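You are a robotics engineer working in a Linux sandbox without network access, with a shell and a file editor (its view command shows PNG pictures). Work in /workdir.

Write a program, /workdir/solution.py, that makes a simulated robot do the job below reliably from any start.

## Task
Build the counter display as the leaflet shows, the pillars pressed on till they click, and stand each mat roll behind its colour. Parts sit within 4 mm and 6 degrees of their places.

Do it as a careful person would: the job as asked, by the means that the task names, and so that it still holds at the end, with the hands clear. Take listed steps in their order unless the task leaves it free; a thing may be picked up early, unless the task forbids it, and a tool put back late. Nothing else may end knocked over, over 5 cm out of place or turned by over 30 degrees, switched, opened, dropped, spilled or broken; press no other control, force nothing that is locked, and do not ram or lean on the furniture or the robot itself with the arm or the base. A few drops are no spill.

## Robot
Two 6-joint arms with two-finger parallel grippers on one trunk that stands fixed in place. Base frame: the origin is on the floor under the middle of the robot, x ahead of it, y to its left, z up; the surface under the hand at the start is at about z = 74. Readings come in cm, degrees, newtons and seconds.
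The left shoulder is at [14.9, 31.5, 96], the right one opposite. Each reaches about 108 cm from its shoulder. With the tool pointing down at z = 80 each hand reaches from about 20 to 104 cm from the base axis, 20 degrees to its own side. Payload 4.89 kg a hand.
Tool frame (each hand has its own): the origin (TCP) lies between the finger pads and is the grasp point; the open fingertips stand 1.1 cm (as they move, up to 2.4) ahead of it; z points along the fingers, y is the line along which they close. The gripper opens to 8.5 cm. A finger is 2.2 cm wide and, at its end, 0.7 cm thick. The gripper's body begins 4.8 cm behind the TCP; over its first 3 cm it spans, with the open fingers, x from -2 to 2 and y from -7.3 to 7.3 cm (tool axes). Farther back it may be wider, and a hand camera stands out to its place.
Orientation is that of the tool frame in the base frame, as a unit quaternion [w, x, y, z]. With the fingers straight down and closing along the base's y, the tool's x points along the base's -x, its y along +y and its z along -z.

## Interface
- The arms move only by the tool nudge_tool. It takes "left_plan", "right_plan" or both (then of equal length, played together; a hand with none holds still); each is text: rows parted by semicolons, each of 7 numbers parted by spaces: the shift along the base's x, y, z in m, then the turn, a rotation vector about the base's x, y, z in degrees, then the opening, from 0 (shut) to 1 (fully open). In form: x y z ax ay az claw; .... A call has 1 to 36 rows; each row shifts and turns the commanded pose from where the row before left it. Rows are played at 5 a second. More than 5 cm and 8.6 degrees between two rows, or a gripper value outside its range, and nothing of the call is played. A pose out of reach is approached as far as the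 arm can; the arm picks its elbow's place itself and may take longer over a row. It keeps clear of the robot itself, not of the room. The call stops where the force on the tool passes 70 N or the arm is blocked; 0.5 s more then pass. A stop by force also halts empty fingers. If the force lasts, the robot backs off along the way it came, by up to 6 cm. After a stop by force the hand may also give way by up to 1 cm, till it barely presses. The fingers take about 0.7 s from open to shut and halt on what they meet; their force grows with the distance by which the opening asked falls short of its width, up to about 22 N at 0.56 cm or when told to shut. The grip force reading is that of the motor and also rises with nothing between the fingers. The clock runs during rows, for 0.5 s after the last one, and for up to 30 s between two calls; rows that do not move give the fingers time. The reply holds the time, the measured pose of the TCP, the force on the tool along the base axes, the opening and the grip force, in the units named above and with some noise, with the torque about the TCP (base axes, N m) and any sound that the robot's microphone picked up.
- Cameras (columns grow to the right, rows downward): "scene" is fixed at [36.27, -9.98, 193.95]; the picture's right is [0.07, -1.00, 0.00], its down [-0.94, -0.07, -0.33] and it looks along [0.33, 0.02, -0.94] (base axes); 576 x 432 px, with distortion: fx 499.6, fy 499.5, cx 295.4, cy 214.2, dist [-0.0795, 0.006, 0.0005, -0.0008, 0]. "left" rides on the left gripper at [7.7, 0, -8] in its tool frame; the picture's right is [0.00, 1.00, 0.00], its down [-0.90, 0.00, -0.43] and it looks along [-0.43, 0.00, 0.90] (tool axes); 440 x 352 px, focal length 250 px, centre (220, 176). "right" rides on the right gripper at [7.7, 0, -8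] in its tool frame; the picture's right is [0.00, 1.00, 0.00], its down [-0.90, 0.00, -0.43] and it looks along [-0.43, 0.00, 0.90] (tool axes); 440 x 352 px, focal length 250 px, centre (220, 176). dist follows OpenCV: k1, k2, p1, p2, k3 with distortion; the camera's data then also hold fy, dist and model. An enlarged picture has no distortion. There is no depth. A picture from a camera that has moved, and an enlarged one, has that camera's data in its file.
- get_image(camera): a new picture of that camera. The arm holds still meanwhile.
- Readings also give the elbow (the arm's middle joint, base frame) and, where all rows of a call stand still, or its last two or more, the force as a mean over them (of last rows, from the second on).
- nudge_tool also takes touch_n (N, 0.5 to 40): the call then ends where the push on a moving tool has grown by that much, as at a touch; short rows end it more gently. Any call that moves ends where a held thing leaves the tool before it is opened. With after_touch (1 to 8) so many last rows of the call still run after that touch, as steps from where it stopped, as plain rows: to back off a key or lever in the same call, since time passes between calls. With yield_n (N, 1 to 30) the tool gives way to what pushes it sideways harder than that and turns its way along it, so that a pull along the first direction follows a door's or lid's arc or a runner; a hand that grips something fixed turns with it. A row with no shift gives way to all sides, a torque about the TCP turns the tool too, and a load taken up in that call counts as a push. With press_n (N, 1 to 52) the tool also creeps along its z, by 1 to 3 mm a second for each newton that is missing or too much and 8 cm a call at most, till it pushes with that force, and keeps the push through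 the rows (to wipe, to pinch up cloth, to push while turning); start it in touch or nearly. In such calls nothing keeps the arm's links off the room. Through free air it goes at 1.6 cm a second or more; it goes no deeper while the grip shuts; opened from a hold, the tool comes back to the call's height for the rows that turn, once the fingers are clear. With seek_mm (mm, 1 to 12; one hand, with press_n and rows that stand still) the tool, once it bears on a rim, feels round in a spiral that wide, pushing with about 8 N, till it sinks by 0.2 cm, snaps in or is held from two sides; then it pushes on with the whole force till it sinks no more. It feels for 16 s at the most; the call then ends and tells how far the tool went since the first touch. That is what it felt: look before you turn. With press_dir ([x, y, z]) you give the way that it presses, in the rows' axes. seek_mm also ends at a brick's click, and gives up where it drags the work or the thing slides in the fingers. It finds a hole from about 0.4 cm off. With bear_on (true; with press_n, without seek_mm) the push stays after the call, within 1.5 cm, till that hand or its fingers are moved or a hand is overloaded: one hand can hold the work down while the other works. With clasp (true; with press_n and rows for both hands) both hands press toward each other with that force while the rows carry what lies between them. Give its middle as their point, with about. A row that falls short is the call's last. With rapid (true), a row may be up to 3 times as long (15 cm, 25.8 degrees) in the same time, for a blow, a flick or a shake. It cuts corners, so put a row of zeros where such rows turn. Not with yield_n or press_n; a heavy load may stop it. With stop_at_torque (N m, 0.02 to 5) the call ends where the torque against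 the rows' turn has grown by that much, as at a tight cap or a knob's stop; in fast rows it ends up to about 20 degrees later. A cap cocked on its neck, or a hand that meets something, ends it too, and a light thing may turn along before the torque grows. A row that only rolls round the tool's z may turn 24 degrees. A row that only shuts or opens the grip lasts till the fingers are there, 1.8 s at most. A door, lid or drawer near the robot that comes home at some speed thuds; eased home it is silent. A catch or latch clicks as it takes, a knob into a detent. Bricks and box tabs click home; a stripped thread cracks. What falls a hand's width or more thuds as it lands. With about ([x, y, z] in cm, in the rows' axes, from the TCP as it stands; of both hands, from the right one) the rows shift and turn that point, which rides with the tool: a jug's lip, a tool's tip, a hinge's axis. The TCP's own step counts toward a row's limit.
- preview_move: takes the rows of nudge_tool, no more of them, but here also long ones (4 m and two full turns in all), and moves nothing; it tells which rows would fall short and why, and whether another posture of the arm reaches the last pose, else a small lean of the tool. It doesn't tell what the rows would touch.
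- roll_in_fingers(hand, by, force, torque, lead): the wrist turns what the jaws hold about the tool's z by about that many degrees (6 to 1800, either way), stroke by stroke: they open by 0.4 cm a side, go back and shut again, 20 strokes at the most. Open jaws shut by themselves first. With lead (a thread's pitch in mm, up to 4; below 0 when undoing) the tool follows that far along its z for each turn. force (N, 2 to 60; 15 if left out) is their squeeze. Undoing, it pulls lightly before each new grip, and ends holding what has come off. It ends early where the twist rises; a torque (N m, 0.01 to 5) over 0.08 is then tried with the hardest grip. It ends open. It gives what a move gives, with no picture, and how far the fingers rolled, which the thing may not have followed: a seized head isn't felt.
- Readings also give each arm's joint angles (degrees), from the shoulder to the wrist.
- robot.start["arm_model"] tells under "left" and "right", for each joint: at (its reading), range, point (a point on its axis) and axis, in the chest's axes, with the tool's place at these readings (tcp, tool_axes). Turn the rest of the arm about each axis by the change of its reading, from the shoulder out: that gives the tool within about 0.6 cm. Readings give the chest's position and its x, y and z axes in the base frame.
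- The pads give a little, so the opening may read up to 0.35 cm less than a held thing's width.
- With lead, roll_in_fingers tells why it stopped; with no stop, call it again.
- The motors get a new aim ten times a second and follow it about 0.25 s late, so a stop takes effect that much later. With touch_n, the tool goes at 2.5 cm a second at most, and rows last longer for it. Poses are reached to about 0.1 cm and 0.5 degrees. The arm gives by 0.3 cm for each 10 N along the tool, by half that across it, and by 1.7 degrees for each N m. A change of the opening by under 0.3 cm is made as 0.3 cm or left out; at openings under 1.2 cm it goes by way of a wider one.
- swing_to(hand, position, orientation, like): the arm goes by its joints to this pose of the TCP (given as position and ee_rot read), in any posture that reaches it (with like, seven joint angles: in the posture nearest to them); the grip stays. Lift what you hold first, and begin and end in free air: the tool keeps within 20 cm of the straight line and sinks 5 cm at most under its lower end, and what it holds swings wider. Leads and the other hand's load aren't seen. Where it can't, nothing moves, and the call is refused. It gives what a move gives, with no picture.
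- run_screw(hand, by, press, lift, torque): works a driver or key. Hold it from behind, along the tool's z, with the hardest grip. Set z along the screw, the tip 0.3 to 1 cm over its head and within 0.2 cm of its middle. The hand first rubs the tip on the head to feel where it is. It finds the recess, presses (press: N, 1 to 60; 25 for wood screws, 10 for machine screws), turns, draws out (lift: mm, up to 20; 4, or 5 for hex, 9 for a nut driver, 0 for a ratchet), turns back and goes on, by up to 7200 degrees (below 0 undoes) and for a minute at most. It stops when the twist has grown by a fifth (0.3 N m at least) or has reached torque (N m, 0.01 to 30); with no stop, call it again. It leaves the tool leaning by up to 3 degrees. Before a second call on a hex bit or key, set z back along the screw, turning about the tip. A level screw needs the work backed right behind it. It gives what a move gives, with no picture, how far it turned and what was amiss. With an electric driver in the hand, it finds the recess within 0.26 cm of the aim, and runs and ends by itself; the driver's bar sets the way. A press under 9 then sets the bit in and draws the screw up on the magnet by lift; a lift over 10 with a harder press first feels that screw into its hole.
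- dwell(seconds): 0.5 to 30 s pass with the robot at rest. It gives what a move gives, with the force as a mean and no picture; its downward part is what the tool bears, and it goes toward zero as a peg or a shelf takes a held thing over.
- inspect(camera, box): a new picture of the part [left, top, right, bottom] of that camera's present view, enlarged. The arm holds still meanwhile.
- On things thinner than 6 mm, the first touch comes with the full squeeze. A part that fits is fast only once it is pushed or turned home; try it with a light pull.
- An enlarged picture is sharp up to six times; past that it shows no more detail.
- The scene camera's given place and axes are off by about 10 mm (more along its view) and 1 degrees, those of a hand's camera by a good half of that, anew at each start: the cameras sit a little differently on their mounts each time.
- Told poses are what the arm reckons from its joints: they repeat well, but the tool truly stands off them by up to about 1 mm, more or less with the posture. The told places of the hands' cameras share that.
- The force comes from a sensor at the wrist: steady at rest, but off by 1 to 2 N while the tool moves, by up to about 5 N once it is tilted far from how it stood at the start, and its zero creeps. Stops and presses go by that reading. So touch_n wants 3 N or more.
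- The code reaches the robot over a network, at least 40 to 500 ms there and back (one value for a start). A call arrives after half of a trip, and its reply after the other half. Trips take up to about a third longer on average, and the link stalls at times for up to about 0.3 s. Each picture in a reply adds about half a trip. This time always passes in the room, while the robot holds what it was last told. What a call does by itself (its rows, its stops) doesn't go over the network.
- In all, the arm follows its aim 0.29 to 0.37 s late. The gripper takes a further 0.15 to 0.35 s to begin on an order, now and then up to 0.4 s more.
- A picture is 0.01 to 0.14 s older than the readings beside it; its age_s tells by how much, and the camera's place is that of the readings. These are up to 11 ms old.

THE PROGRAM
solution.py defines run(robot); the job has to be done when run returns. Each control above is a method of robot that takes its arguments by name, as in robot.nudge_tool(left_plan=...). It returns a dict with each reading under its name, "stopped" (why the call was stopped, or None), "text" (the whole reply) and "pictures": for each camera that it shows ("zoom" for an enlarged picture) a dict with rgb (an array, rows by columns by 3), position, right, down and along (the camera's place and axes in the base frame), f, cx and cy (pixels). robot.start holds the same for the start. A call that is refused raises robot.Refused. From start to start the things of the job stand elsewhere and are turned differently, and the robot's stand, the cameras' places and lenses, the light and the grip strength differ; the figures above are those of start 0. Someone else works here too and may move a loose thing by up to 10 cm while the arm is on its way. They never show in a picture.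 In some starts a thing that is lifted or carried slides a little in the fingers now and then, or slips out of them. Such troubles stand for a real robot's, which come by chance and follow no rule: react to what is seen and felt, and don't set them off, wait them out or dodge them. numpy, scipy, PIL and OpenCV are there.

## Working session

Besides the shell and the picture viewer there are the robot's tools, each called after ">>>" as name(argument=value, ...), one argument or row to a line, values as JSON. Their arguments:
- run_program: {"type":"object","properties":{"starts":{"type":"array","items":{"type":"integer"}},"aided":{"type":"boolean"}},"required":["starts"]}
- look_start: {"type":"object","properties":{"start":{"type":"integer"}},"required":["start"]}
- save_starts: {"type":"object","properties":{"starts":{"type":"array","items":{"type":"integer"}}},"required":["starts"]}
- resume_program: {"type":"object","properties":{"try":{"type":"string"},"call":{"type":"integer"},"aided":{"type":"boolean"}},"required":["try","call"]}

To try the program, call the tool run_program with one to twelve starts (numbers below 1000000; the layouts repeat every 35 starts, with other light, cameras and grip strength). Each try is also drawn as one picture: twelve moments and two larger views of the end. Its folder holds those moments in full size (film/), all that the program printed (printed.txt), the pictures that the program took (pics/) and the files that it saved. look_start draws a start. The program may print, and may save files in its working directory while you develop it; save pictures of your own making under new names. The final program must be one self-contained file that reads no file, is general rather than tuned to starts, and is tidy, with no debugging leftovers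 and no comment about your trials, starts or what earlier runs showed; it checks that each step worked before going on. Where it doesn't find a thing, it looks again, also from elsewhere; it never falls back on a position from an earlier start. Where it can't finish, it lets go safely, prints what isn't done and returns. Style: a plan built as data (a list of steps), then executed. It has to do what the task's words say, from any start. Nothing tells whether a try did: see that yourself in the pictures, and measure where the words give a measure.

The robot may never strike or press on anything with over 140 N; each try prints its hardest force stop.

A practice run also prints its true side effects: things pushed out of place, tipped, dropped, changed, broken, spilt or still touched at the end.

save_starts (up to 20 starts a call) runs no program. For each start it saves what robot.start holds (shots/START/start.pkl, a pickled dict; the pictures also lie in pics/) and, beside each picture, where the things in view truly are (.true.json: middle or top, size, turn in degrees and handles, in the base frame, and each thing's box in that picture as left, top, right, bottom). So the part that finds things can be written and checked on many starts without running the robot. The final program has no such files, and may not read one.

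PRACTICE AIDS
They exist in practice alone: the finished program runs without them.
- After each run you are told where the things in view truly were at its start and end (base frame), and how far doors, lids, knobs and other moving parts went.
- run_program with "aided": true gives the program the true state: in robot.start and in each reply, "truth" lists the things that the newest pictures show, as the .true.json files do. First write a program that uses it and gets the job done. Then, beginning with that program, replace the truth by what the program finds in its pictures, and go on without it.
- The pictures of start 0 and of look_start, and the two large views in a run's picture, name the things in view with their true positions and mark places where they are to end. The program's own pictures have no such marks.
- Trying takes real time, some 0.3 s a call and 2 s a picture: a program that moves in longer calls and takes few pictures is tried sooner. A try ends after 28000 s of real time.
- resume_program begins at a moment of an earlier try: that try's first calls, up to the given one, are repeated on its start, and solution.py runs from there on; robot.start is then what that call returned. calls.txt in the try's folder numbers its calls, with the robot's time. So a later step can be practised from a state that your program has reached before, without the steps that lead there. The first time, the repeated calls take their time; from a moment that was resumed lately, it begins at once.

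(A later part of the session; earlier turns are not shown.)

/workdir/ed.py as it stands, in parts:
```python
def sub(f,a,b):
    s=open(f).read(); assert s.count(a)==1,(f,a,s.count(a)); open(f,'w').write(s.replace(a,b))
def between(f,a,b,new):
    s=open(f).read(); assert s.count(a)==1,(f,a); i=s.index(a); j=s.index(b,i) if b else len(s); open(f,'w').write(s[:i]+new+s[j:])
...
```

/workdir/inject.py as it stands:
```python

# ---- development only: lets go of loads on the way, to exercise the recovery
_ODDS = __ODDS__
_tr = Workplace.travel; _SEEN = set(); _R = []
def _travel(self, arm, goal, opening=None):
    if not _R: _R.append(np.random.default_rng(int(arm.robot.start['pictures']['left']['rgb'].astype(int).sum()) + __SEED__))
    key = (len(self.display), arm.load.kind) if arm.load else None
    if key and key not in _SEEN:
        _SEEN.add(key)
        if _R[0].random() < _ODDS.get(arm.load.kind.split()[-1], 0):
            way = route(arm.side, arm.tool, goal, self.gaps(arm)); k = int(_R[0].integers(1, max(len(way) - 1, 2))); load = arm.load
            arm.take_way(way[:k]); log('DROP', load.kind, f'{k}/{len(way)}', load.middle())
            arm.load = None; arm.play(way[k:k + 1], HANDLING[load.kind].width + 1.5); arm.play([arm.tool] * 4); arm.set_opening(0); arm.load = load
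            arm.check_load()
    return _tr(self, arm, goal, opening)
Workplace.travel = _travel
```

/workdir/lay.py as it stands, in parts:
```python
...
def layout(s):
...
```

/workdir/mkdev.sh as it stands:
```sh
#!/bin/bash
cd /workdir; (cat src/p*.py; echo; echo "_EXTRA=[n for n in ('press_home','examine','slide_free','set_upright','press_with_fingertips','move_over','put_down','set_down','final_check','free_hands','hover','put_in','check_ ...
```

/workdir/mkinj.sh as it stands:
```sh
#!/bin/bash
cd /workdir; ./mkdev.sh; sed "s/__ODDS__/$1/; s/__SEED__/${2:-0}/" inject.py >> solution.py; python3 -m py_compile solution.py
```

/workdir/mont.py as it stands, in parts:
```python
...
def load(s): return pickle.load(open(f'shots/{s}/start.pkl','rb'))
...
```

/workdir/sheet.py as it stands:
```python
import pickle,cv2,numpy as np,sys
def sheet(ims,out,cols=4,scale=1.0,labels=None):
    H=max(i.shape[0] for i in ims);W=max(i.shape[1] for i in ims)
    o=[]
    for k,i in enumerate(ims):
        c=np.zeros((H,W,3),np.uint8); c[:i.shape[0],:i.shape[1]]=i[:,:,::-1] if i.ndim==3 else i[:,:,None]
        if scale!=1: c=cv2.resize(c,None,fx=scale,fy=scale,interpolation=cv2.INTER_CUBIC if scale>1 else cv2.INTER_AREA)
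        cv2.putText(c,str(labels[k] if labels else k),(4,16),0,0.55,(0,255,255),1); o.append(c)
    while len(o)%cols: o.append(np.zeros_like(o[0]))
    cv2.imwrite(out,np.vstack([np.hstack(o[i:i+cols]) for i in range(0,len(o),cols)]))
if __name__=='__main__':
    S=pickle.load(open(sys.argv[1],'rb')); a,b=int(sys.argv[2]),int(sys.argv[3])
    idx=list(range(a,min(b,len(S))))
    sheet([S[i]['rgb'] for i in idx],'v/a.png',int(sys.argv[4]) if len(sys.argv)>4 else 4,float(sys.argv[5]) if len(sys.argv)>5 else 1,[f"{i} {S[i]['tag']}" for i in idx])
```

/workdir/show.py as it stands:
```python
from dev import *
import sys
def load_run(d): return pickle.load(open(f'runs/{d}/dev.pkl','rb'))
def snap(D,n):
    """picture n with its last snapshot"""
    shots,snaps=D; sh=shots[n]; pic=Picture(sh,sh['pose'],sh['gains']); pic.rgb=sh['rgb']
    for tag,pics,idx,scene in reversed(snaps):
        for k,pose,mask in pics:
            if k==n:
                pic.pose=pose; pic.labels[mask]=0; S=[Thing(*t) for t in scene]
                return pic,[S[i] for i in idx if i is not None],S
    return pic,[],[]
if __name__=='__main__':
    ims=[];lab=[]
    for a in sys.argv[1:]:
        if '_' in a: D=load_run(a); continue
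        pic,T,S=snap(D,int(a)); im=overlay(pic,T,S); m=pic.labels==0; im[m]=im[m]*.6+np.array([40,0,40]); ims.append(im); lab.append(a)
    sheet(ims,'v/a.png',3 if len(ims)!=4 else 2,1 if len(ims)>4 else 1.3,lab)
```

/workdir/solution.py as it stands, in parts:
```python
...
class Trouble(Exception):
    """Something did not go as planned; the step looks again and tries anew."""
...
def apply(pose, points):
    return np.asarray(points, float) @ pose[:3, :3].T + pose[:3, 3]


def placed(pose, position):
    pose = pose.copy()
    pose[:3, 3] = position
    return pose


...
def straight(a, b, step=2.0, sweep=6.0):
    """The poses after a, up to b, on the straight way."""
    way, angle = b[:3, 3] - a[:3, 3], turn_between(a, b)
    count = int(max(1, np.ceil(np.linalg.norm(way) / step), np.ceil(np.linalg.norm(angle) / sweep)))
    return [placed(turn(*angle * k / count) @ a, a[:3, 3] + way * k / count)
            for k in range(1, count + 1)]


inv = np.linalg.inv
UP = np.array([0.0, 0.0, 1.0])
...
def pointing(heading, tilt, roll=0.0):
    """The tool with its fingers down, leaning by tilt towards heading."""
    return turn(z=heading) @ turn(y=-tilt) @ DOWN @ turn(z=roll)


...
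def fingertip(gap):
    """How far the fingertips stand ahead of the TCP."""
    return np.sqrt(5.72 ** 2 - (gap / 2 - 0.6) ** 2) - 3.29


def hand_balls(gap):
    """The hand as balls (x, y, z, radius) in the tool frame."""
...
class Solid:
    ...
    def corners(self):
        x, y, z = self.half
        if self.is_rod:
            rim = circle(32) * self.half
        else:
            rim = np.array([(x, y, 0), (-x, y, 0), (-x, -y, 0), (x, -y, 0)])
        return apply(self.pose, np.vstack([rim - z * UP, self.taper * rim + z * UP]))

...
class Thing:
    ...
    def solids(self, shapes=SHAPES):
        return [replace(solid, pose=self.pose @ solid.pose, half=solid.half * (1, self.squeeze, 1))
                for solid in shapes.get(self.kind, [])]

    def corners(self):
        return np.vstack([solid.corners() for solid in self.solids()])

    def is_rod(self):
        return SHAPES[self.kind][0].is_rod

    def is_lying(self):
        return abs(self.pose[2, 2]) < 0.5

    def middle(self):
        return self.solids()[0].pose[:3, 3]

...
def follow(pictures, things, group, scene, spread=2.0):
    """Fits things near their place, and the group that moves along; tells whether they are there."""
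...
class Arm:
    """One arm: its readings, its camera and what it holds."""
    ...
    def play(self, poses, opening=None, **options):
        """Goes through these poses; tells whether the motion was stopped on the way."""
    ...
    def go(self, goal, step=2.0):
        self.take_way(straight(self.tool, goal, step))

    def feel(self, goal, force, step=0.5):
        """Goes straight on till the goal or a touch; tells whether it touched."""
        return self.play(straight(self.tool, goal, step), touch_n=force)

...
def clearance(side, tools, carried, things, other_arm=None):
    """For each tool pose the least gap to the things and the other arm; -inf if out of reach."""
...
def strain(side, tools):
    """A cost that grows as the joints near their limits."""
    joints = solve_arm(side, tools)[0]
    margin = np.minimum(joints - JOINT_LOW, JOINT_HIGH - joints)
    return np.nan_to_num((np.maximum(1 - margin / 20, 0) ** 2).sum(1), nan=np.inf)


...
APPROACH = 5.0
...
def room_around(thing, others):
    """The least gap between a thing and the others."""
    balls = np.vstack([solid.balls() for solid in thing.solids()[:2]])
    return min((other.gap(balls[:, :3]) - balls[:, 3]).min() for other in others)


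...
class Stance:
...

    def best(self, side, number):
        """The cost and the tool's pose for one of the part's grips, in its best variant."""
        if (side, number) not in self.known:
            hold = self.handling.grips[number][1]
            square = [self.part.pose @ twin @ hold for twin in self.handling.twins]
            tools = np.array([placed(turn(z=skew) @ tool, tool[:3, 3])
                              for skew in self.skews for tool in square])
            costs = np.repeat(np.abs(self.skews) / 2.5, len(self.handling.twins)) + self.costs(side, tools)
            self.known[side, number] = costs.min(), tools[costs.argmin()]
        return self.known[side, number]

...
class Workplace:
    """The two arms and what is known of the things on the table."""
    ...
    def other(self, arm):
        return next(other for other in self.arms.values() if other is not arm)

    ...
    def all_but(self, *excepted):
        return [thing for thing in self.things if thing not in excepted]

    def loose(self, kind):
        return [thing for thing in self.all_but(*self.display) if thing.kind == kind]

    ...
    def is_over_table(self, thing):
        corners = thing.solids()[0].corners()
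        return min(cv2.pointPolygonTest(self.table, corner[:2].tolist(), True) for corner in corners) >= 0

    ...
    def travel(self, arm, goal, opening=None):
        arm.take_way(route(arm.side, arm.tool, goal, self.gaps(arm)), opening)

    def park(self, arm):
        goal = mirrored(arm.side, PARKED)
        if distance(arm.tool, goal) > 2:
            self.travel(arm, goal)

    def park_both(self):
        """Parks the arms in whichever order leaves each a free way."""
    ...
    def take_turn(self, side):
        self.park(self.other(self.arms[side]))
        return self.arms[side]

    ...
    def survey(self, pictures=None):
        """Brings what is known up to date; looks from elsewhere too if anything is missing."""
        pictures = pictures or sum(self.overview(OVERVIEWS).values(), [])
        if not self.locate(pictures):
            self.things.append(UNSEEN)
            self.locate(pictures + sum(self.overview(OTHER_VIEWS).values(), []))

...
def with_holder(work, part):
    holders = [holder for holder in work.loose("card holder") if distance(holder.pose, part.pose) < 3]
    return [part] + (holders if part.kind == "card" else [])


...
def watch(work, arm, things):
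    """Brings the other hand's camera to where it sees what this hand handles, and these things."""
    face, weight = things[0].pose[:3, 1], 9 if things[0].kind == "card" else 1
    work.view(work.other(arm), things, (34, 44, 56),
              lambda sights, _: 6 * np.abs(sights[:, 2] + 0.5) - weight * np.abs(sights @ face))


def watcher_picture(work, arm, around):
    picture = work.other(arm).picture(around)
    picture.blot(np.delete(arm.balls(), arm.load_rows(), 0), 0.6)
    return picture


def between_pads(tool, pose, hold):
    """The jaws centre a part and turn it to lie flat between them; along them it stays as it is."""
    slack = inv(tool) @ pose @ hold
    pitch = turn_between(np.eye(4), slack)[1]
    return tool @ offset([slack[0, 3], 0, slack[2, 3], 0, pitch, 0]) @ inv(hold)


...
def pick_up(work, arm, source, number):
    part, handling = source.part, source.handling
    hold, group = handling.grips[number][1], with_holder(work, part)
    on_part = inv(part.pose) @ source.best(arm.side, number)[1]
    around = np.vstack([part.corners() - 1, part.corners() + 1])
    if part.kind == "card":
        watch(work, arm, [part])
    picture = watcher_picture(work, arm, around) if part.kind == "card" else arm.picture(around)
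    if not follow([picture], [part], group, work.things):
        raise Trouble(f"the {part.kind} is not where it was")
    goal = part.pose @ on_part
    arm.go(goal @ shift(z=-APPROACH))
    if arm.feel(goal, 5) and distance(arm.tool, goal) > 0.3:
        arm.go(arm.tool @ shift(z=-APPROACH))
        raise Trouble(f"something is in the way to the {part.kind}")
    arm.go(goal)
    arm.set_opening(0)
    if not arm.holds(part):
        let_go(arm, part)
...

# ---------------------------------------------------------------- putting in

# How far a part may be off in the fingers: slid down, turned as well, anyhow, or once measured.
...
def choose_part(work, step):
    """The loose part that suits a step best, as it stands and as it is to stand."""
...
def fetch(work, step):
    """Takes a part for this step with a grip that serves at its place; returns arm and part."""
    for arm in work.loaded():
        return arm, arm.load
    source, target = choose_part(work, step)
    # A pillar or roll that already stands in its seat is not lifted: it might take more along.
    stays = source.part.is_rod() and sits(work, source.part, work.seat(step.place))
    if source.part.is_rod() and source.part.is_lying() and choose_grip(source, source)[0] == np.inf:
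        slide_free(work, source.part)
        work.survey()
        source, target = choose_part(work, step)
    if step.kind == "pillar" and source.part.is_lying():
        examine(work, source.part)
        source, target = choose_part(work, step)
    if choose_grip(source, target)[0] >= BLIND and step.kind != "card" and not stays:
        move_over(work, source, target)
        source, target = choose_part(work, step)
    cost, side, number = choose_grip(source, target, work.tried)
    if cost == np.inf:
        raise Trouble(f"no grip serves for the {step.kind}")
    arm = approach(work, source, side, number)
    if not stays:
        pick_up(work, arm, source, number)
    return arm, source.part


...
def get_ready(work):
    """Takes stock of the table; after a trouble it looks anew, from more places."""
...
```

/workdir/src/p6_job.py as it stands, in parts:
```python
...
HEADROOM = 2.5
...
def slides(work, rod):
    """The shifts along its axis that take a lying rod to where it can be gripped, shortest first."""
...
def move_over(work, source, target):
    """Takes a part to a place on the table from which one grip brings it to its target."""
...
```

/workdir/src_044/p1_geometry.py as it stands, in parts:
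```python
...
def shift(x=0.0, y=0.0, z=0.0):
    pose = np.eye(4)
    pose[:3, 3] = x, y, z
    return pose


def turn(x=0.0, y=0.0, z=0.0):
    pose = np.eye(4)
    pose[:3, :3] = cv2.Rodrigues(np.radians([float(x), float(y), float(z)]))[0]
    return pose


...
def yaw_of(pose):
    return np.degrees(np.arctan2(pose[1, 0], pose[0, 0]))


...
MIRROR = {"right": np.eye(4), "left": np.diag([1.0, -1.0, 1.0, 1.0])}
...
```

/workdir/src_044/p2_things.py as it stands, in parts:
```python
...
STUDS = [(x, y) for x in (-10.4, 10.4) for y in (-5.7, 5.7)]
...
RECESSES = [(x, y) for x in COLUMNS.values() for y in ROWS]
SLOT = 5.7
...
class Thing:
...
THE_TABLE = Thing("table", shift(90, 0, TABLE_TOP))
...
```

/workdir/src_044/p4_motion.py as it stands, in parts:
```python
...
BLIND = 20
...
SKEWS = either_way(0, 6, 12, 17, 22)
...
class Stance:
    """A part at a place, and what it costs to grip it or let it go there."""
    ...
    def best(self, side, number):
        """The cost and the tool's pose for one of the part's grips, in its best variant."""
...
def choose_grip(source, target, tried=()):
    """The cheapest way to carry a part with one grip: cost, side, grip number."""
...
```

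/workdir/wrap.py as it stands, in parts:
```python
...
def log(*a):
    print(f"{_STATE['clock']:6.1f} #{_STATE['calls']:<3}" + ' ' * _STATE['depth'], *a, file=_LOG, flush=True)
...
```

View /workdir/runs/045_start29/film.png

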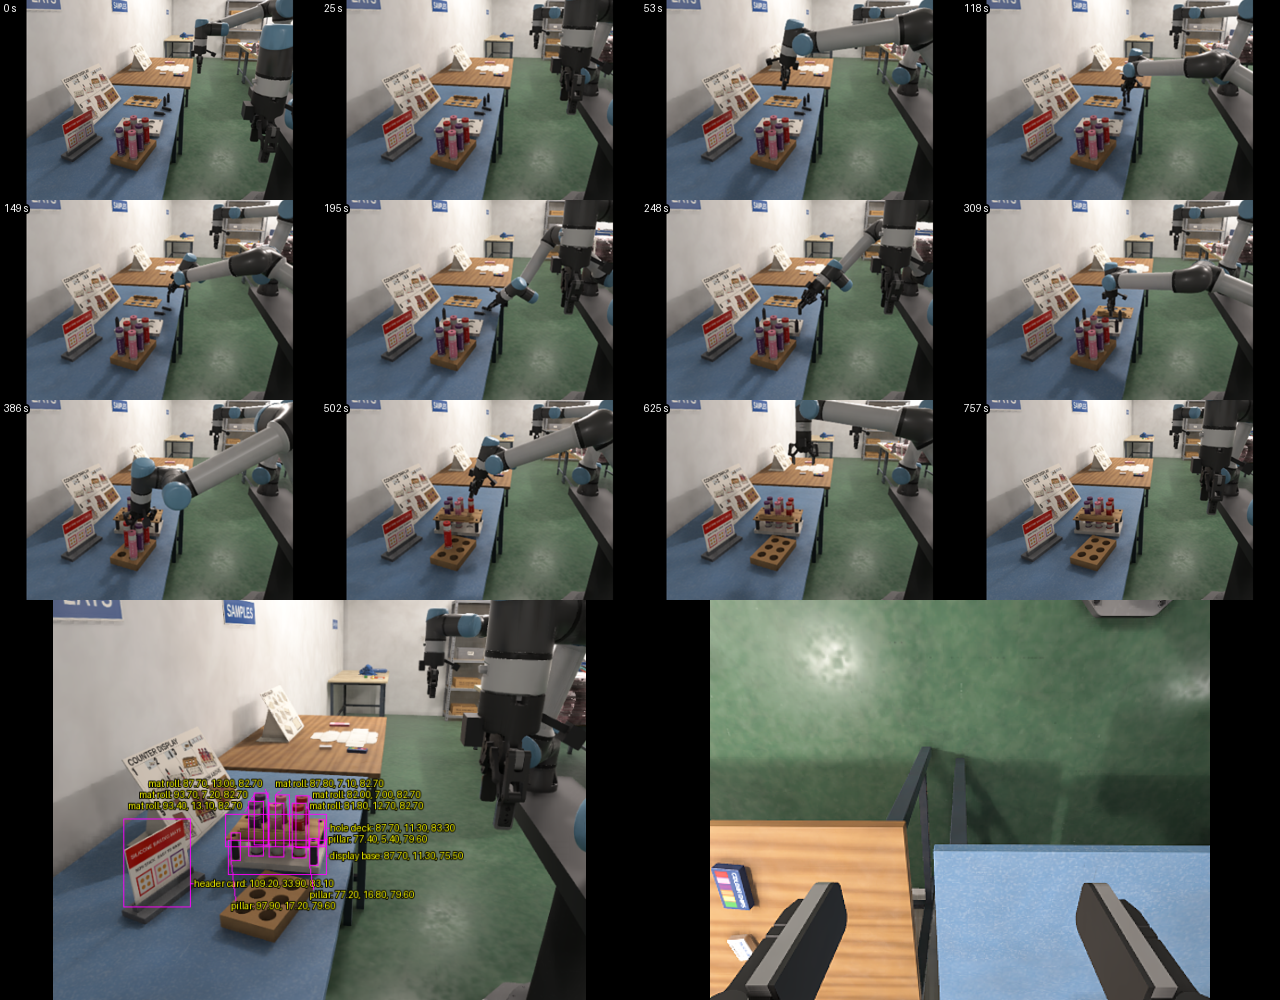

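View /workdir/runs/045_start33/film.png

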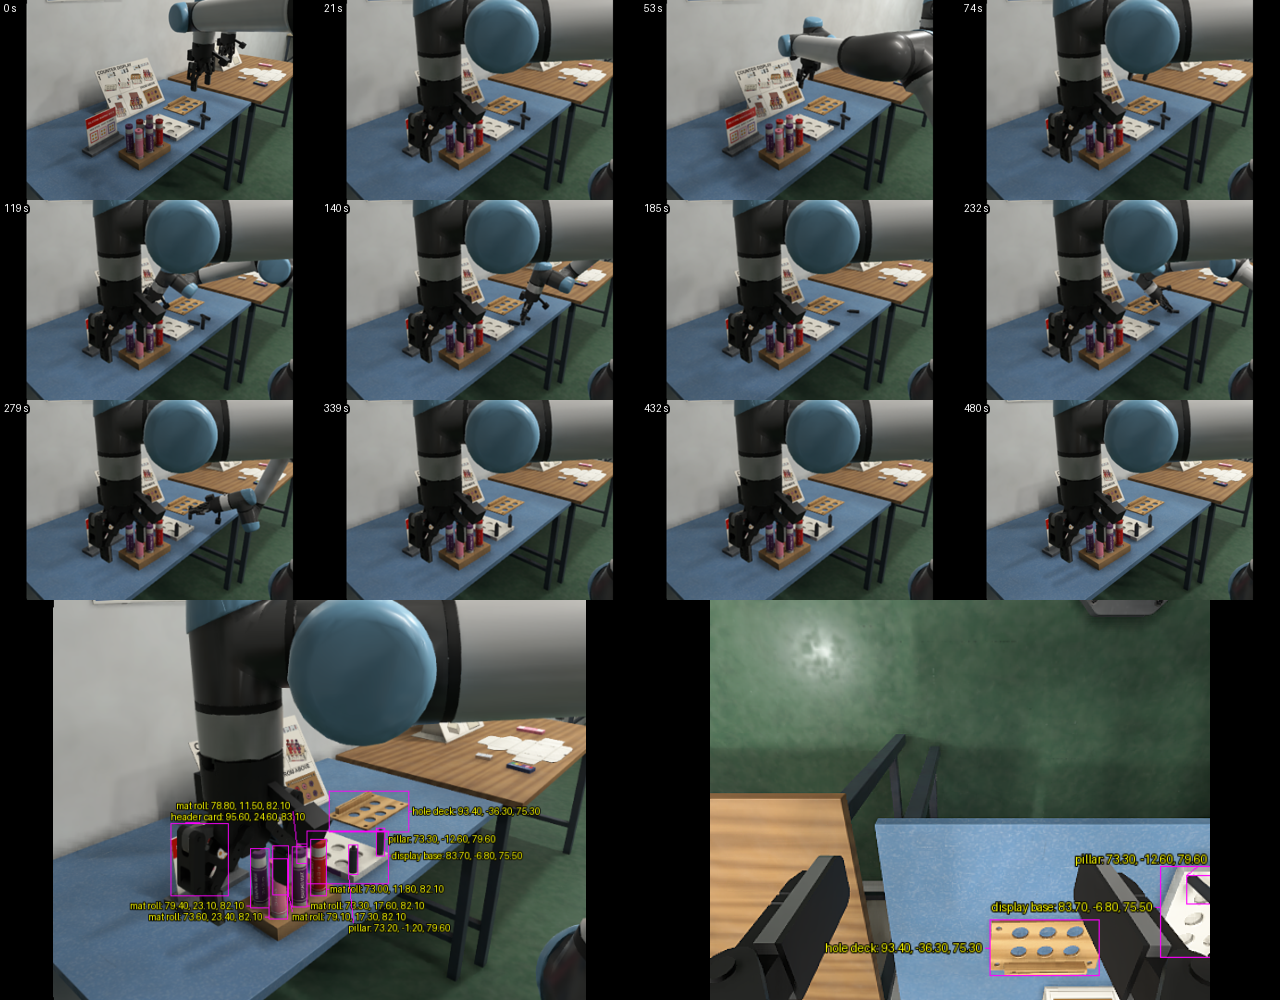

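```bash
cd /workdir && cat lay.py; cat truth.py; ls shots; head -40 t81.py; cat fake.py | head -60
```

```text
from dev import *
from truth import things as tr
import os,json
def layout(s):
    T=tr(s); out=[]
    f=f'runs/008_start{s}/shots.pkl'
    if os.path.exists(f):
        T={}
        for t in {(t['name'],tuple(t['centre'])):t for p in pickle.load(open(f,'rb')) for t in p['truth']}.values(): T.setdefault(t['name'],[]).append(t)
    at=lambda t,z=0:shift(*t['centre'][:2],74+z)@turn(z=t['yaw'])
    for n,k,z in(('display base','base',0),('hole deck','deck',0),('header card','card',1.6),('header card','card holder',0),('roll holder','roll holder',0),('leaflet','leaflet',0)):
        if n in T: out.append(Thing(k,at(T[n][0],z)))
    for t in T.get('pillar',[]): out.append(Thing('pillar',at(t)@(lying(1,7.1) if t['tilt'] else np.eye(4))))
    if 'roll holder' in T:
        H=at(T['roll holder'][0],.6); kinds=['red roll','purple roll','pink roll','pink roll','red roll','purple roll']
        for k,(x,y) in zip(kinds,[(x,y) for y in(-2.9,2.9) for x in(5.8,0,-5.8)]): out.append(Thing(k,H@shift(x,y)))
    if 'leaflet' not in T and 'display base' in T: out.append(Thing('leaflet',shift(max(112,T['display base'][0]['centre'][0]+30),-12,74)@turn(z=-90)))
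    return out
def simulate(K,routes=False):
    base=K[0]; o=[]
    far=lambda side:lambda p:-min(np.linalg.norm((apply(base.pose,[*p,0])-apply(MIRROR[k],SHOULDER))[:2]) for k in side)
    plan=[('pillar',shift(*p,2)) for p in sorted(STUDS,key=far(['right']))]+[('deck',shift(z=8))]
    plan+=[({v:k for k,v in COLUMNS.items()}[p[0]],shift(*p,1.2)) for p in sorted(RECESSES,key=far(['left']))]+[('card',shift(0,5.7,8.6))]
    built=[]
    for kind,seat in plan:
        best=(np.inf,None,None,None,None,None)
        for t in [t for t in K if t.kind==kind and t not in built]:
            rest=[x for x in K if x is not t]
            a=Stance(t,rest,skews=SKEWS if kind=='card' else (0,)); b=Stance(Thing(kind,base.pose@seat),rest,2.0)
            c=choose_grip(a,b)+(t,a,b)
            if c[0]<best[0] or best[3] is None: best=c
        if best[3] is None: o.append(kind[:2]+'?'); continue
        cost,side,n,t,a,b=best
        if side is None:
            N=range(len(a.handling.grips))
            o.append(kind[:2]+' NONE('+''.join(k[0] for k in MIRROR if any(np.isfinite(a.best(k,i)[0]) for i in N))+'>'+''.join(k[0] for k in MIRROR if any(np.isfinite(b.best(k,i)[0]) for i in N))+')')
        else:
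            G=a.handling.grips[n][1]; tilt=np.degrees(np.arctan2(G[0,2],-G[2,2]))
            sk=np.degrees(np.arcsin((inv(t.pose)@a.best(side,n)[1])[0,1])) if kind=='card' else 0
            r=''
            if routes:
                rest=[x for x in K if x is not t]; ih=inv(a.best(side,n)[1])@t.pose if kind!='card' else inv(G)
                car=np.vstack([hand_balls(a.handling.width)]+[x.balls() for x in Thing(kind,ih).solids()[:2]])
                try: r=f' n{len(route(side,shift(z=a.rise)@a.best(side,n)[1],shift(z=b.lift)@b.best(side,n)[1],lambda T:clearance(side,T,car,rest)))}'
                except Trouble as e: r=' NOWAY'
            o.append(f'{kind[:2]}{side[0].upper()}{tilt:.0f}'+(f's{sk:.0f}x{G[0,3]:.0f}' if abs(sk)>1 else '')+f' {cost:.1f}'+r)
        t.pose=base.pose@seat; built.append(t)
    return o
if __name__=='__main__':
    for s in range(25):
        t0=time.time(); K=layout(s)
        if K[0].kind=='base': print(s,'|'.join(simulate(K)),f'{time.time()-t0:.0f}s',flush=True)
import json,pickle,numpy as np
def things(s):
    th={}
    for c in ['scene','left','right']:
        for t in json.load(open(f'/workdir/shots/{s}/pics/000_{c}.true.json'))['things']:
            th[(t['name'],tuple(t['centre']))]=t
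    out={}
    for t in th.values(): out.setdefault(t['name'],[]).append(t)
    return out
0
1
10
11
12
13
14
15
16
17
18
19
2
20
21
22
23
24
3
4
5
6
7
8
9
from t79 import *
def one(d):
    out=[]
    try:
        for P,card,deck,S,tr in cases(d,('sight',)):
            tool=P[0].pose@inv(CAMERA); display=[t for t in S if t is not card and t.kind!='unseen' and np.linalg.norm((t.pose-deck.pose)[:2,3])<13]
            w=NS(marks=lambda:[deck],display=display,things=S,carrier=lambda:deck,all_but=lambda *e:[t for t in S if t not in e])
            arm=NS(tool=tool)
            fit(P,[card],[play_in_hand(arm,card,SLID)],w.all_but(card),ROUGH+FINE)
            s=[support([p],[card],S,.12) for p in P]
            ok=relate(w,P,card,play_in_hand(arm,card,STEADY))
            k,c=tr['hole deck'],tr['header card']; B=inv(shift(*k['centre'])@turn(z=k['yaw']))
            e=apply(inv(deck.pose@shift(z=1.3)),card.middle())-apply(B,c['centre'])
            out.append((d,P[0].n,*e,*s,ok))
    except FileNotFoundError: pass
    return out
if __name__=='__main__':
    ds=[d[5:] for r in sys.argv[1].split(',') for d in sorted(glob.glob(f'runs/{r}_*'))]
    R=[x for r in Pool(2).map(one,ds) for x in r]; A=np.array([r[2:] for r in R],float)
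    print(len(A),'rms',np.sqrt((A[:,:3]**2).mean(0)).round(3),'max',abs(A[:,:3]).max(0),'own',np.percentile(A[:,3],[0,5,50]),'watch',np.percentile(A[:,4],[0,5,50]),'ok',A[:,5].mean())
    print([ (r[0],r[1],np.round(r[2:5],2)) for r in R if max(map(abs,r[2:5]))>.24][:8])
from show import *
def fake_work(S,tools,gaps=(8.5,8.5)):
    w=Workplace.__new__(Workplace); w.arms={}
    for side,g in zip(('right','left'),gaps):
        a=Arm.__new__(Arm); a.side=side; a.load=None; a.in_hand=None; a.gap=g; a.opening=g; a.tool=tools.get(side,mirrored(side,PARKED)); w.arms[side]=a
    w.things=S; w.display=[t for t in S if t.kind=='base']; w.tried=[]; w.setbacks=0; w.dice=np.random.default_rng(0)
    w.table=cv2.convexHull(np.float32([[55,-50],[55,50],[115,50],[115,-50]]))
    def travel(arm,goal,opening=None): arm.set_tool(goal)
    w.travel=travel
    return w
```

>>> save_starts(
  starts=[25,26,27,28,29,30,31,32,33,34],
)

```text
shots/25: start.pkl, pics/000_scene.true.json, pics/000_right.true.json, pics/000_left.true.json
shots/26: start.pkl, pics/000_scene.true.json, pics/000_right.true.json, pics/000_left.true.json
shots/27: start.pkl, pics/000_scene.true.json, pics/000_right.true.json, pics/000_left.true.json
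shots/28: start.pkl, pics/000_scene.true.json, pics/000_right.true.json, pics/000_left.true.json
shots/29: start.pkl, pics/000_scene.true.json, pics/000_right.true.json, pics/000_left.true.json
shots/30: start.pkl, pics/000_scene.true.json, pics/000_right.true.json, pics/000_left.true.json
shots/31: start.pkl, pics/000_scene.true.json, pics/000_right.true.json, pics/000_left.true.json
shots/32: start.pkl, pics/000_scene.true.json, pics/000_right.true.json, pics/000_left.true.json
shots/33: start.pkl, pics/000_scene.true.json, pics/000_right.true.json, pics/000_left.true.json
shots/34: start.pkl, pics/000_scene.true.json, pics/000_right.true.json, pics/000_left.true.json
```

```bash
cd /workdir && cat > l2.py <<'E'
from lay import *
for s in range(35):
    K=layout(s); d={t.kind:t for t in K}
    f=lambda k:'%6.1f %6.1f %5.0f'%(*d[k].pose[:2,3],yaw_of(d[k].pose)) if k in d else ' '*19
    print('%2d'%s,'base',f('base'),'| deck',f('deck'),'| card',f('card'),'| rh',f('roll holder'),'| leaf',f('leaflet'))
E
python3 l2.py; python3 -c "
import json;print(json.dumps(json.load(open('shots/29/pics/000_scene.true.json')))[:2500])"
```

```text
 0 base   83.1   -6.9   144 | deck   87.0  -38.2   133 | card   96.4   25.0   -93 | rh                     | leaf  113.1  -12.0   -90
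 1 base   85.3   -6.6   -83 | deck   88.1  -35.9    19 | card  102.0   22.4   -93 | rh   83.2   19.1   -74 | leaf  115.8  -15.6   -82
 2 base   79.9   -3.4   177 | deck   91.8  -26.8    91 | card  104.3   24.0   -92 | rh   83.7   26.0   -80 | leaf  114.7  -18.6   -82
 3 base   82.8   -5.4    42 | deck   83.9  -34.5   -36 | card   99.6   22.1  -114 | rh   72.7   26.0  -108 | leaf  113.5  -14.7   -89
 4 base   81.2   -7.6   172 | deck   83.1  -33.5   152 | card   96.1   23.0   -79 | rh                     | leaf  112.0  -12.0   -90
 5 base   82.7    4.9   132 | deck   79.1  -31.3   -82 | card   99.1   34.1  -110 | rh   78.2   36.8   -79 | leaf  110.0   -0.3   -91
 6 base   77.9  -10.8  -168 | deck   81.7  -45.1   -74 | card   93.6   23.4  -101 | rh   75.4   12.2  -115 | leaf  111.0  -23.1  -101
 7 base   84.8   -2.2    -9 | deck   87.3  -34.3   -81 | card   91.3   23.5  -123 | rh   73.3   25.4   -95 | leaf  114.8  -12.0   -90
 8 base   74.4   -6.4    -2 | deck   83.0  -35.9   159 | card   94.5   25.2  -126 | rh                     | leaf  112.0  -12.0   -90
 9 base   91.1   15.3    -2 | deck   93.8  -13.7   112 | card  103.1   37.5   -91 | rh   87.0   41.6   -79 | leaf  120.3   -3.3   -84
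10 base   85.3   -6.1     5 | deck   84.9  -34.7    62 | card   92.9   32.9  -119 | rh   74.8   27.8   -76 | leaf  113.8   -2.0   -99
11 base   86.7   -0.5     1 | deck   94.9  -28.9   108 | card  102.0   29.6  -103 | rh   79.3   23.7   -89 | leaf  121.1   -0.1   -87
12 base   86.7    2.4    -7 | deck   93.1  -22.7     3 | card   97.8   26.2   -79 | rh   77.1   29.6   -71 | leaf  116.7  -12.0   -90
13 base   85.5    5.1  -176 | deck   89.8  -26.6  -117 | card   96.4   32.2   -82 | rh                     | leaf  115.5  -12.0   -90
14 base   88.9   -9.0   -18 | deck   90.8  -38.5    60 | card   96.9   13.7   -84 | rh   78.3   20.5   -69 | leaf  120.0  -12.6   -77
15 base   82.6  -10.2   -14 | deck   88.9  -43.9     7 | card   98.2   23.8  -102 | rh                     | leaf  112.6  -12.0   -90
16 base   79.1    6.1   -25 | deck   78.6  -25.3   -91 | card   98.6   36.9  -123 | rh   75.5   34.3  -106 | leaf  112.0  -12.0   -90
17 base   82.0    0.0   -90 | deck   87.9  -30.6  -106 | card  106.9   27.5   -84 | rh   83.1   27.4   -72 | leaf  116.2  -12.6  -104
18 base   87.5   -4.7    84 | deck   96.2  -39.1  -108 | card  104.0   26.7   -84 | rh   80.7   24.7  -120 | leaf  117.5  -12.0   -90
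19 base   77.9  -12.9  -177 | deck   83.8  -40.3  -161 | card   94.5   11.4   -87 | rh   73.3   13.8  -104 | leaf  112.0  -12.0   -90
20 base   81.2   11.0  -107 | deck   86.6  -21.0   -79 | card   92.5   39.7   -89 | rh                     | leaf  112.0  -12.0   -90
21 base   79.0   -6.3  -169 | deck   82.3  -31.5   -85 | card   86.2   25.2  -106 | rh   68.1   16.1   -81 | leaf  112.0  -12.0   -90
22 base   80.7    3.2    79 | deck   82.4  -28.2   -96 | card   98.0   34.7   -63 | rh   67.7   29.1   -86 | leaf  110.2  -11.9   -94
23 base   88.8   -1.1   -11 | deck   91.7  -28.2   -66 | card   95.2   33.7   -96 | rh                     | leaf  118.8  -12.0   -90
24 base   80.2    0.3  -104 | deck   87.3  -36.5    82 | card   96.4   27.1  -104 | rh   80.1   28.3   -90 | leaf  112.0  -12.0   -90
25 base   88.5    5.5  -143 | deck   94.1  -27.4   172 | card  101.8   35.9  -121 | rh                     | leaf  118.5  -12.0   -90
26 base   83.1   -2.8   173 | deck   86.4  -44.0   170 | card   86.1   30.7  -101 | rh   71.3   26.1   -85 | leaf  113.1  -12.0   -90
27 base   81.8   -0.3   178 | deck   83.6  -39.2    91 | card   89.3   32.3   -78 | rh   71.9   22.6  -102 | leaf  112.0  -12.0   -90
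28 base   83.6    3.1    -1 | deck   89.1  -28.7   -87 | card   95.2   35.4   -92 | rh   80.8   29.8   -72 | leaf  113.6  -12.0   -90
29 base   87.7   11.2     1 | deck   94.9  -24.7   175 | card  109.2   33.9  -105 | rh                     | leaf  117.7  -12.0   -90
30 base   83.6    4.6   -90 | deck   89.8  -25.5    15 | card  104.5   31.7   -87 | rh                     | leaf  113.6  -12.0   -90
31 base   81.0   11.3   102 | deck   84.4  -19.7    73 | card   84.8   43.2  -102 | rh   69.3   37.7   -99 | leaf  112.0  -12.0   -90
32 base   83.7   -0.6   -95 | deck   92.5  -29.7  -173 | card  102.1   24.0   -76 | rh                     | leaf  113.7  -12.0   -90
33 base   83.8   -6.7  -180 | deck   93.4  -36.3   -89 | card   95.6   24.6   -86 | rh   76.2   17.5   -93 | leaf  113.8  -12.0   -90
34 base   77.7    5.1    -5 | deck   79.6  -32.2   -97 | card   91.7   26.7  -105 | rh   70.9   27.0  -112 | leaf  112.0  -12.0   -90
{"time_s": 0.0, "things": [{"name": "display base", "centre": [87.7, 11.2, 75.5], "size": [24.0, 15.0, 3.0], "yaw": 1.0, "tilt": 0, "foot_top_z": [74.0, 77.0], "box": [189, 253, 295, 295]}, {"name": "mat roll", "centre": [86.7, 33.7, 82.1], "size": [3.2, 3.2, 15.0], "yaw": 47.0, "tilt": 0, "foot_top_z": [74.6, 89.6], "box": [209, 260, 226, 323]}, {"name": "mat roll", "centre": [79.8, 29.3, 82.1], "size": [3.2, 3.2, 15.0], "yaw": 97.0, "tilt": 0, "foot_top_z": [74.6, 89.6], "box": [249, 253, 266, 314]}, {"name": "header card", "centre": [109.2, 33.9, 83.1], "size": [17.0, 0.4, 15.0], "yaw": -105.0, "tilt": 0, "foot_top_z": [75.6, 90.6], "box": [76, 236, 148, 331]}, {"name": "mat roll", "centre": [82.4, 40.6, 82.1], "size": [3.2, 3.2, 15.0], "yaw": -103.0, "tilt": 0, "foot_top_z": [74.6, 89.6], "box": [219, 280, 240, 347]}, {"name": "mat roll", "centre":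 [85.4, 28.0, 82.1], "size": [3.2, 3.2, 15.0], "yaw": 147.0, "tilt": 0, "foot_top_z": [74.6, 89.6], "box": [224, 249, 240, 282]}, {"name": "hole deck", "centre": [94.9, -24.7, 75.3], "size": [24.0, 15.0, 2.6], "yaw": 175.0, "tilt": 0, "foot_top_z": [74.0, 76.6], "box": [209, 205, 293, 234]}, {"name": "mat roll", "centre": [88.1, 39.3, 82.1], "size": [3.2, 3.2, 15.0], "yaw": -53.0, "tilt": 0, "foot_top_z": [74.6, 89.6], "box": [192, 274, 214, 339]}, {"name": "mat roll", "centre": [81.1, 35.0, 82.1], "size": [3.2, 3.2, 15.0], "yaw": -3.0, "tilt": 0, "foot_top_z": [74.6, 89.6], "box": [235, 265, 254, 329]}, {"name": "pillar", "centre": [79.6, -6.8, 75.0], "size": [2.0, 2.0, 7.1], "yaw": 172.0, "tilt": 90, "foot_top_z": [74.0, 76.0], "box": [275, 240, 301, 250]}, {"name": "pillar", "centre": [76.1, -14.1, 75.0], "size": [2.0, 2.0, 7.1], "yaw": 154.0, "tilt": 90, "foot_top_z": [74.0, 76.0], "box": [292, 229, 314, 240]}, {"name": "pillar", "centre": [78.7, -21.0, 77.5], "size": [2.0, 2.0, 7.1], "yaw": -128.0, "tilt": 0, "foot_top_z": [74.0, 81.1], "box": [295, 207, 302, 230]}, {"name": "pillar", "centre": [77.2, -27.7, 77.5], "size": [2.0, 2.0, 7.1], "yaw": -114.0, "tilt": 0, "foot_top_z": [74.0, 81.1], "box": [303, 200, 309, 222]}]}
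```

```bash
cd /workdir && cat > l3.py <<'E'
from dev import *
from multiprocessing import Pool
def feasible(kind,x,y,yaw):
    P=shift(x,y,74)@turn(z=yaw)
    if kind=='card':
        S=Stance(Thing('card',P@shift(z=1.6)),[Thing('card holder',P),THE_TABLE][:1],skews=SKEWS); return choose_grip(S,S)[0]<np.inf
    if kind=='deck':
        S=Stance(Thing('deck',P),[Thing('base',shift(60,40,74))]); return choose_grip(S,S)[0]<np.inf
    K=[Thing('base',P)]+[Thing('pillar',P@shift(*p,2)) for p in STUDS]
    if kind=='Tpillar':
        out=[]
        for p in K[1:]:
            S=Stance(p,K[:1],HEADROOM); out.append(choose_grip(S,S)[0]<BLIND)
        return all(out)
    if kind=='Tdeck':
        S=Stance(Thing('deck',P@shift(z=8)),K,HEADROOM); return choose_grip(S,S)[0]<np.inf
    K.append(Thing('deck',P@shift(z=8)))
    R=[Thing('red roll',P@shift(*p,1.2)) for p in RECESSES]
    if kind=='Troll':
        r=max(R,key=lambda r:r.pose[0,3]); S=Stance(r,K,HEADROOM)
        return any(S.best(side,n)[0]<np.inf for side in MIRROR for n in range(10))
    if kind=='Tcard':
        S=Stance(Thing('card',P@shift(0,SLOT,8.6)),K+R,HEADROOM); return choose_grip(S,S)[0]<np.inf
def maxx(a):
    kind,y,yaw=a; lo,hi=75,125
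    if not feasible(kind,lo,y,yaw): return 0
    while hi-lo>0.8:
        m=(lo+hi)/2
        if feasible(kind,m,y,yaw): lo=m
        else: hi=m
    return lo
if __name__=='__main__':
    with Pool(2) as p:
        for kind,ys,yaws in (('card',(12,22,33,44),range(-130,-55,10)),('deck',(-50,-35,-20,-10),range(-180,180,20)),('Tpillar',(-10,0,10),range(-180,1,30)),('Tdeck',(-10,0,10),range(-180,180,20)),('Troll',(-10,0,10),range(-180,180,45)),('Tcard',(-10,0,10),range(-180,180,20))):
            print(kind,'  ',' '.join('%4d'%a for a in yaws))
            for y in ys: print('y%4d   '%y,' '.join('%4.0f'%v for v in p.map(maxx,[(kind,y,a) for a in yaws])),flush=True)
E
time python3 l3.py
```

```text
card    -130 -120 -110 -100  -90  -80  -70  -60
y  12     107  106  104  102  105  108  111  113
y  22     110  106  102  102  105  109  112  114
y  33     113  110  106  103  105  108  111  114
y  44     116  112  109  105  104  106  109  113
deck    -180 -160 -140 -120 -100  -80  -60  -40  -20    0   20   40   60   80  100  120  140  160
y -50     116  112  106   99   91   95  102  108  113  116  117  116  111  103  106  112  116  117
y -35     116  114  109  102   95   92   98  105  112  116  117  116  113  106  104  110  115  117
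y -20     115  113  109  103   96   89   93  100  107  112  115  115  112  107  101  105  111  114
y -10     112  111  108  102   95   91   97  102  104  109  112  113  111  106  101  104  107  111
Tpillar    -180 -150 -120  -90  -60  -30    0
y -10      98   98   98  102  102   99   98
y   0      98   95   99  105   99   95   98
y  10      98   99  102  102   98   98   98
Tdeck    -180 -160 -140 -120 -100  -80  -60  -40  -20    0   20   40   60   80  100  120  140  160
y -10     113  112  108  102   95   91   97  102  105  109  112  113  111  106  101  105  107  112
y   0     109  109  105  100   94   94  100  105  109  109  108  110  109  104  104  109  110  108
y  10     109  105  102   97   91   95  102  108  112  113  112  107  105  101  106  111  113  112
Troll    -180 -135  -90  -45    0   45   90  135
y -10      99  101  103  102  102   99  105  100
y   0      99   99  104   99   99   97  101   97
y  10     102  102  107  101   99  100  101   99
Tcard    -180 -160 -140 -120 -100  -80  -60  -40  -20    0   20   40   60   80  100  120  140  160
y -10     117  116  112  105   97   93  100  106  109  113  117  117  113  108  103  108  110  114
y   0     113  113  109  103   95   95  103  109  113  113  113  114  112  106  106  112  114  113
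y  10     113  109  106  100   93   97  105  112  116  117  114  110  108  103  108  113  117  117
real	0m34.819s
user	1m7.894s
sys	0m0.091s
```

```bash
cd /workdir && cp -r src src_045 && cat ed.py && cat > e60.py <<'E'
from ed import *
between(J,'def slides(work, rod):','def move_over(','''def move_over(''' if False else '')
E
sed -n 1,30p sm.py; cat show.py | head -40
```

```text
def sub(f,a,b):
    s=open(f).read(); assert s.count(a)==1,(f,a,s.count(a)); open(f,'w').write(s.replace(a,b))
def between(f,a,b,new):
    s=open(f).read(); assert s.count(a)==1,(f,a); i=s.index(a); j=s.index(b,i) if b else len(s); open(f,'w').write(s[:i]+new+s[j:])
G,T,V,M,C,J=[f'/workdir/src/{n}.py' for n in('p1_geometry','p2_things','p3_vision','p4_motion','p5_cell','p6_job')]
import sys,glob,re
for d in sorted(glob.glob(f'runs/{sys.argv[1]}_*'),key=lambda x:int(x.split('start')[1])):
    L=open(d+'/log.txt').read().splitlines(); o=[]; cur=None
    for l in L:
        w=l.split()
        if 'STEP' in l: cur=[w[4][:2] if w[3]=='pillar' else ''.join(x[0] for x in w[4:6]) ,'',0,'']; cur[0]=('P' if w[3]=='pillar' else '')+cur[0]; o.append(cur)
        elif cur is None: continue
        elif 'PICK' in l: m=re.search(r'(left|right) grip \d+ tilt (\S+)',l); cur[1]+=m[1][0].upper()+m[2]
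        elif re.search(r'\. [lr] [69] ',l): cur[2]+=1
        elif 'DROP' in l: cur[3]+=' DROP'
        elif 'slipped out' in l: pass
        elif 'move_over' in l and '!!' not in l: cur[3]+=' moved'
        elif '!!' in l: cur[3]+=' !'+l.split('Trouble')[1][:34]
        elif 'sight False' in l: cur[3]+=' gone'
        elif 'SEEK' in l: cur[3]+=' seek'
        elif 'press_with' in l: cur[3]+=' tips'
        elif 'sight True' in l:
            v=[float(x) for x in re.search(r'inhand \[(.*?)\] \[(.*?)\]',l)[1].split()]; r=[float(x) for x in re.search(r'inhand \[(.*?)\] \[(.*?)\]',l)[2].split()]
            if max(map(abs,v))>.6 or max(map(abs,r))>3: cur[3]+=f' slid{max(map(abs,v)):.1f}/{max(map(abs,r)):.0f}'
    print(d.split('_')[1],' '.join(f"{a}:{b}{'x'+str(n) if n!=1 else ''}{'('+t.strip()+')' if t else ''}" for a,b,n,t in o), L[-1].split('END')[0].split()[0]+'s', next((' | '+' '.join(f'{k}{max(re.findall(k+r" (\S+)",l),default=None)}x{l.count(k)}' for k in('pill','deck','roll','card')) for l in L if 'FINAL' in l),''),'TRACEBACK' if any('Traceback' in l for l in L) else '')
from dev import *
import sys
def load_run(d): return pickle.load(open(f'runs/{d}/dev.pkl','rb'))
def snap(D,n):
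    """picture n with its last snapshot"""
    shots,snaps=D; sh=shots[n]; pic=Picture(sh,sh['pose'],sh['gains']); pic.rgb=sh['rgb']
    for tag,pics,idx,scene in reversed(snaps):
        for k,pose,mask in pics:
            if k==n:
                pic.pose=pose; pic.labels[mask]=0; S=[Thing(*t) for t in scene]
                return pic,[S[i] for i in idx if i is not None],S
    return pic,[],[]
if __name__=='__main__':
    ims=[];lab=[]
    for a in sys.argv[1:]:
        if '_' in a: D=load_run(a); continue
        pic,T,S=snap(D,int(a)); im=overlay(pic,T,S); m=pic.labels==0; im[m]=im[m]*.6+np.array([40,0,40]); ims.append(im); lab.append(a)
    sheet(ims,'v/a.png',3 if len(ims)!=4 else 2,1 if len(ims)>4 else 1.3,lab)
```

```bash
cd /workdir && cat > e60.py <<'E'
from ed import *
sub(J,'''def between_pads(tool, pose, hold):''','''def look_closely(work, arm, group):
    """A last look, with the hand just before them, at where these things are."""
    marks = work.marks() if group is work.display else group[:1]
    around = np.vstack([marks[0].corners() - 1, marks[0].corners() + 1])
    if marks[0].kind == "card":
        watch(work, arm, marks)
    picture = watcher_picture(work, arm, around) if marks[0].kind == "card" else arm.picture(around)
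    if not follow([picture], marks, group, work.things):
        raise Trouble(f"the {marks[0].kind} is not where it was")


def between_pads(tool, pose, hold):''')
between(J,'    around = np.vstack([part.corners() - 1, part.corners() + 1])','    goal = part.pose @ on_part','    look_closely(work, arm, group)\n')
between(J,'def slides(work, rod):','def move_over(','')
sub(J,'''# ---------------------------------------------------------------- putting in
''','''# ---------------------------------------------------------------- dragging things within reach

DRAG_FORCE = 8
PRESS_SPOTS = {"base": [(x, -1.3, 2.0) for x in either_way(2.9, 9.7)],
               "deck": [(x, -1.3, 0.6) for x in either_way(2.9, 9.7)],
               "card holder": [(0, y, 1.6) for y in either_way(2.6)]}


def pressing_poses(thing):
    """Tool poses with the lowest edge of the shut fingertips on top of a thing."""
    spots, yaw = [thing.middle() + thing.solids()[0].half[0] * UP], yaw_of(thing.pose @ turn(y=-90))
    if not thing.is_rod():
        spots, yaw = apply(thing.pose, PRESS_SPOTS[thing.kind]), yaw_of(thing.pose)
    return np.array([shift(*spot) @ pointing(yaw + heading, tilt) @ shift(-1.1 * np.sign(tilt), 0, -fingertip(0))
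                     for spot in spots for tilt in either_way(0, 20, 35, 45, 55) for heading in range(0, 360, 45)])


def choose_press(work, pressed, group, track):
    """The cheapest way for a hand to drag these things along a track: cost, side, tool pose."""
    tools, hand, choices = pressing_poses(pressed), hand_balls(0), []
    lifted = [shift(z=0.6) @ tools @ shift(z=-back) for back in (0, APPROACH / 2, APPROACH)]
    swept = [step @ poses for step in track for poses in (tools, lifted[-1])]
    for side in MIRROR:
        own = clearance(side, lifted, hand, group).reshape(-1, len(tools)).min(0)
        gaps = clearance(side, swept, hand, work.all_but(*group) + [THE_TABLE]).reshape(-1, len(tools)).min(0)
        costs = strain(side, swept).reshape(-1, len(tools)).max(0) + 3 * tools[:, 2, 2]
        costs += 0.1 * np.linalg.norm(tools[:, :2, 3] - pressed.pose[:2, 3], axis=1)
        costs[(own < 0.3) | (gaps < 0.15)] = np.inf
        choices.append((costs.min(), side, tools[costs.argmin()]))
    return min(choices, key=lambda choice: choice[0])


def track_of(way):
    return [shift(*step) for step in np.linspace(0 * way, way, int(np.linalg.norm(way) / 1.5) + 2)]


def drag(work, group, way):
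    """Presses the shut fingers on one of these things and drags them all; False if no hand can."""
    pressed = [thing for thing in group if thing.kind in PRESS_SPOTS or thing.is_rod() and thing.is_lying()][-1]
    cost, side, tool = choose_press(work, pressed, group, track_of(way))
    if cost == np.inf:
        return False
    arm, on_thing = work.take_turn(side), inv(pressed.pose) @ tool
    work.travel(arm, shift(z=0.6) @ tool @ shift(z=-APPROACH), 0)
    if group[0].kind != "card holder":
        look_closely(work, arm, group)
        work.park(work.other(arm))
    tool = pressed.pose @ on_thing
    arm.go(shift(z=0.6) @ tool)
    found = arm.feel(shift(z=-0.4) @ tool, 4)
    if found:
        arm.play(straight(arm.tool, shift(*way) @ arm.tool, 0.6), press_n=DRAG_FORCE, press_dir=[0, 0, -1])
        for thing in group:
            thing.pose = shift(*way) @ thing.pose
    arm.go(shift(z=0.6) @ arm.tool)
    arm.go(arm.tool @ shift(z=-APPROACH))
    if not found:
        raise Trouble(f"the fingers missed the {pressed.kind}")
    return True


def drag_free(work, group, stance, partner=None):
    """Drags things, and this stance with them, the shortest way to where a grip serves for it."""
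    others, part = work.all_but(*group), stance.part
    directions = [sign * part.pose[:3, 2] * (1, 1, 0) for sign in (1, -1)]
    if not group[0].is_rod():
        directions = [apply(turn(z=aside), (-1, 0, 0)) for aside in sorted(either_way(0, 30, 60), key=abs)]

    def serves(way):
        moved = stance.moved(group, shift(*way))
        return choose_grip(moved, partner or moved)[0] < BLIND

    def is_free(way, thing):
        places = [replace(thing, pose=step @ thing.pose) for step in track_of(way)]
        rooms = [room_around(place, others) for place in places]
        return min(rooms) > min(rooms[0] - 0.5, 1.0) and work.is_over_table(places[-1])

    for length, direction in product(range(4, 25, 2), directions):
        way = length * direction
        if all(is_free(way, thing) for thing in group) and serves(way) and serves(way - 1.5 * direction):
            if drag(work, group, way):
                return work.survey()
    raise Trouble(f"no grip serves for the {part.kind}")


# ---------------------------------------------------------------- putting in
''')
between(J,'    if source.part.is_rod() and source.part.is_lying() and choose_grip(source, source)[0] == np.inf:','    if step.kind == "pillar" and source.part.is_lying():','''    if choose_grip(target, target)[0] >= BLIND:
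        drag_free(work, work.display, target)
        source, target = choose_part(work, step)
    group, partner = with_holder(work, source.part), target if step.kind == "card" else None
    if choose_grip(source, partner or source)[0] == np.inf and can_be_dragged(group[-1]):
        drag_free(work, group, source, partner)
        source, target = choose_part(work, step)
''')
sub(J,'''    pressed = [thing for thing in group if thing.kind in PRESS_SPOTS or thing.is_rod() and thing.is_lying()][-1]
''','''    pressed = list(filter(can_be_dragged, group))[-1]
''')
sub(J,'''def pressing_poses(thing):''','''def can_be_dragged(thing):
    return thing.is_lying() if thing.is_rod() else thing.kind in PRESS_SPOTS


def pressing_poses(thing):''')
sub(M,'''    def best(self, side, number):''','''    def moved(self, group, motion):
        """The stance after the part and these things have made this motion."""
        things = [replace(thing, pose=motion @ thing.pose) if thing in group else thing for thing in self.things]
        return Stance(replace(self.part, pose=motion @ self.part.pose), things, self.lift - self.rise, self.skews)

    def best(self, side, number):''')
E
python3 e60.py && cat > exp1.py <<'E'

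_play = Arm.play
def _pl(s, poses, opening=None, **o):
    if 'press_n' in o and len(poses) > 3:
        n = len(poses) // 3; r = False
        for k in range(0, len(poses), n):
            rows = [placed(p, [*p[:2, 3], s.tool[2, 3]]) for p in poses[k:k + n]]
            rep = {}
            _c = s.call
            def c(control, **a):
                rep.update(_c(control, **a)); return rep
            s.call = c; r = _play(s, rows, opening, **o); del s.call
            log('  drag', s.tool[:3, 3], 'F', rep[s.side + '_wrist_force'], rep['stopped'])
        return r
    return _play(s, poses, opening, **o)
def _truth(work):
    for x in {(x['name'], tuple(x['centre'])): x for p in _PICS[-6:] for x in p.truth}.values():
        if x['name'] not in ('mat roll', 'pillar'): log('   ', x['name'], x['centre'], x['yaw'], x['tilt'])
def _run(robot):
    work = Workplace(robot); get_ready(work); _truth(work)
    for kind, way in (('card', (-6, 0, 0)), ('deck', (0, -6, 0)), ('base', (7, 0, 0))):
        try:
            group = work.display if kind == 'base' else with_holder(work, work.loose(kind)[0])
            log('DRAG', kind, drag(work, group, np.array(way, float)))
        except Trouble as t: log('trouble', t)
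        work.survey(); _truth(work)
    work.park_both()
E
sed -i "s/'slide_free',/'drag','drag_free','put_back',/" mkdev.sh mkinj.sh; ./mkdev.sh && cat exp1.py >> solution.py && python3 -m py_compile solution.py
```

```text
(no output)
```

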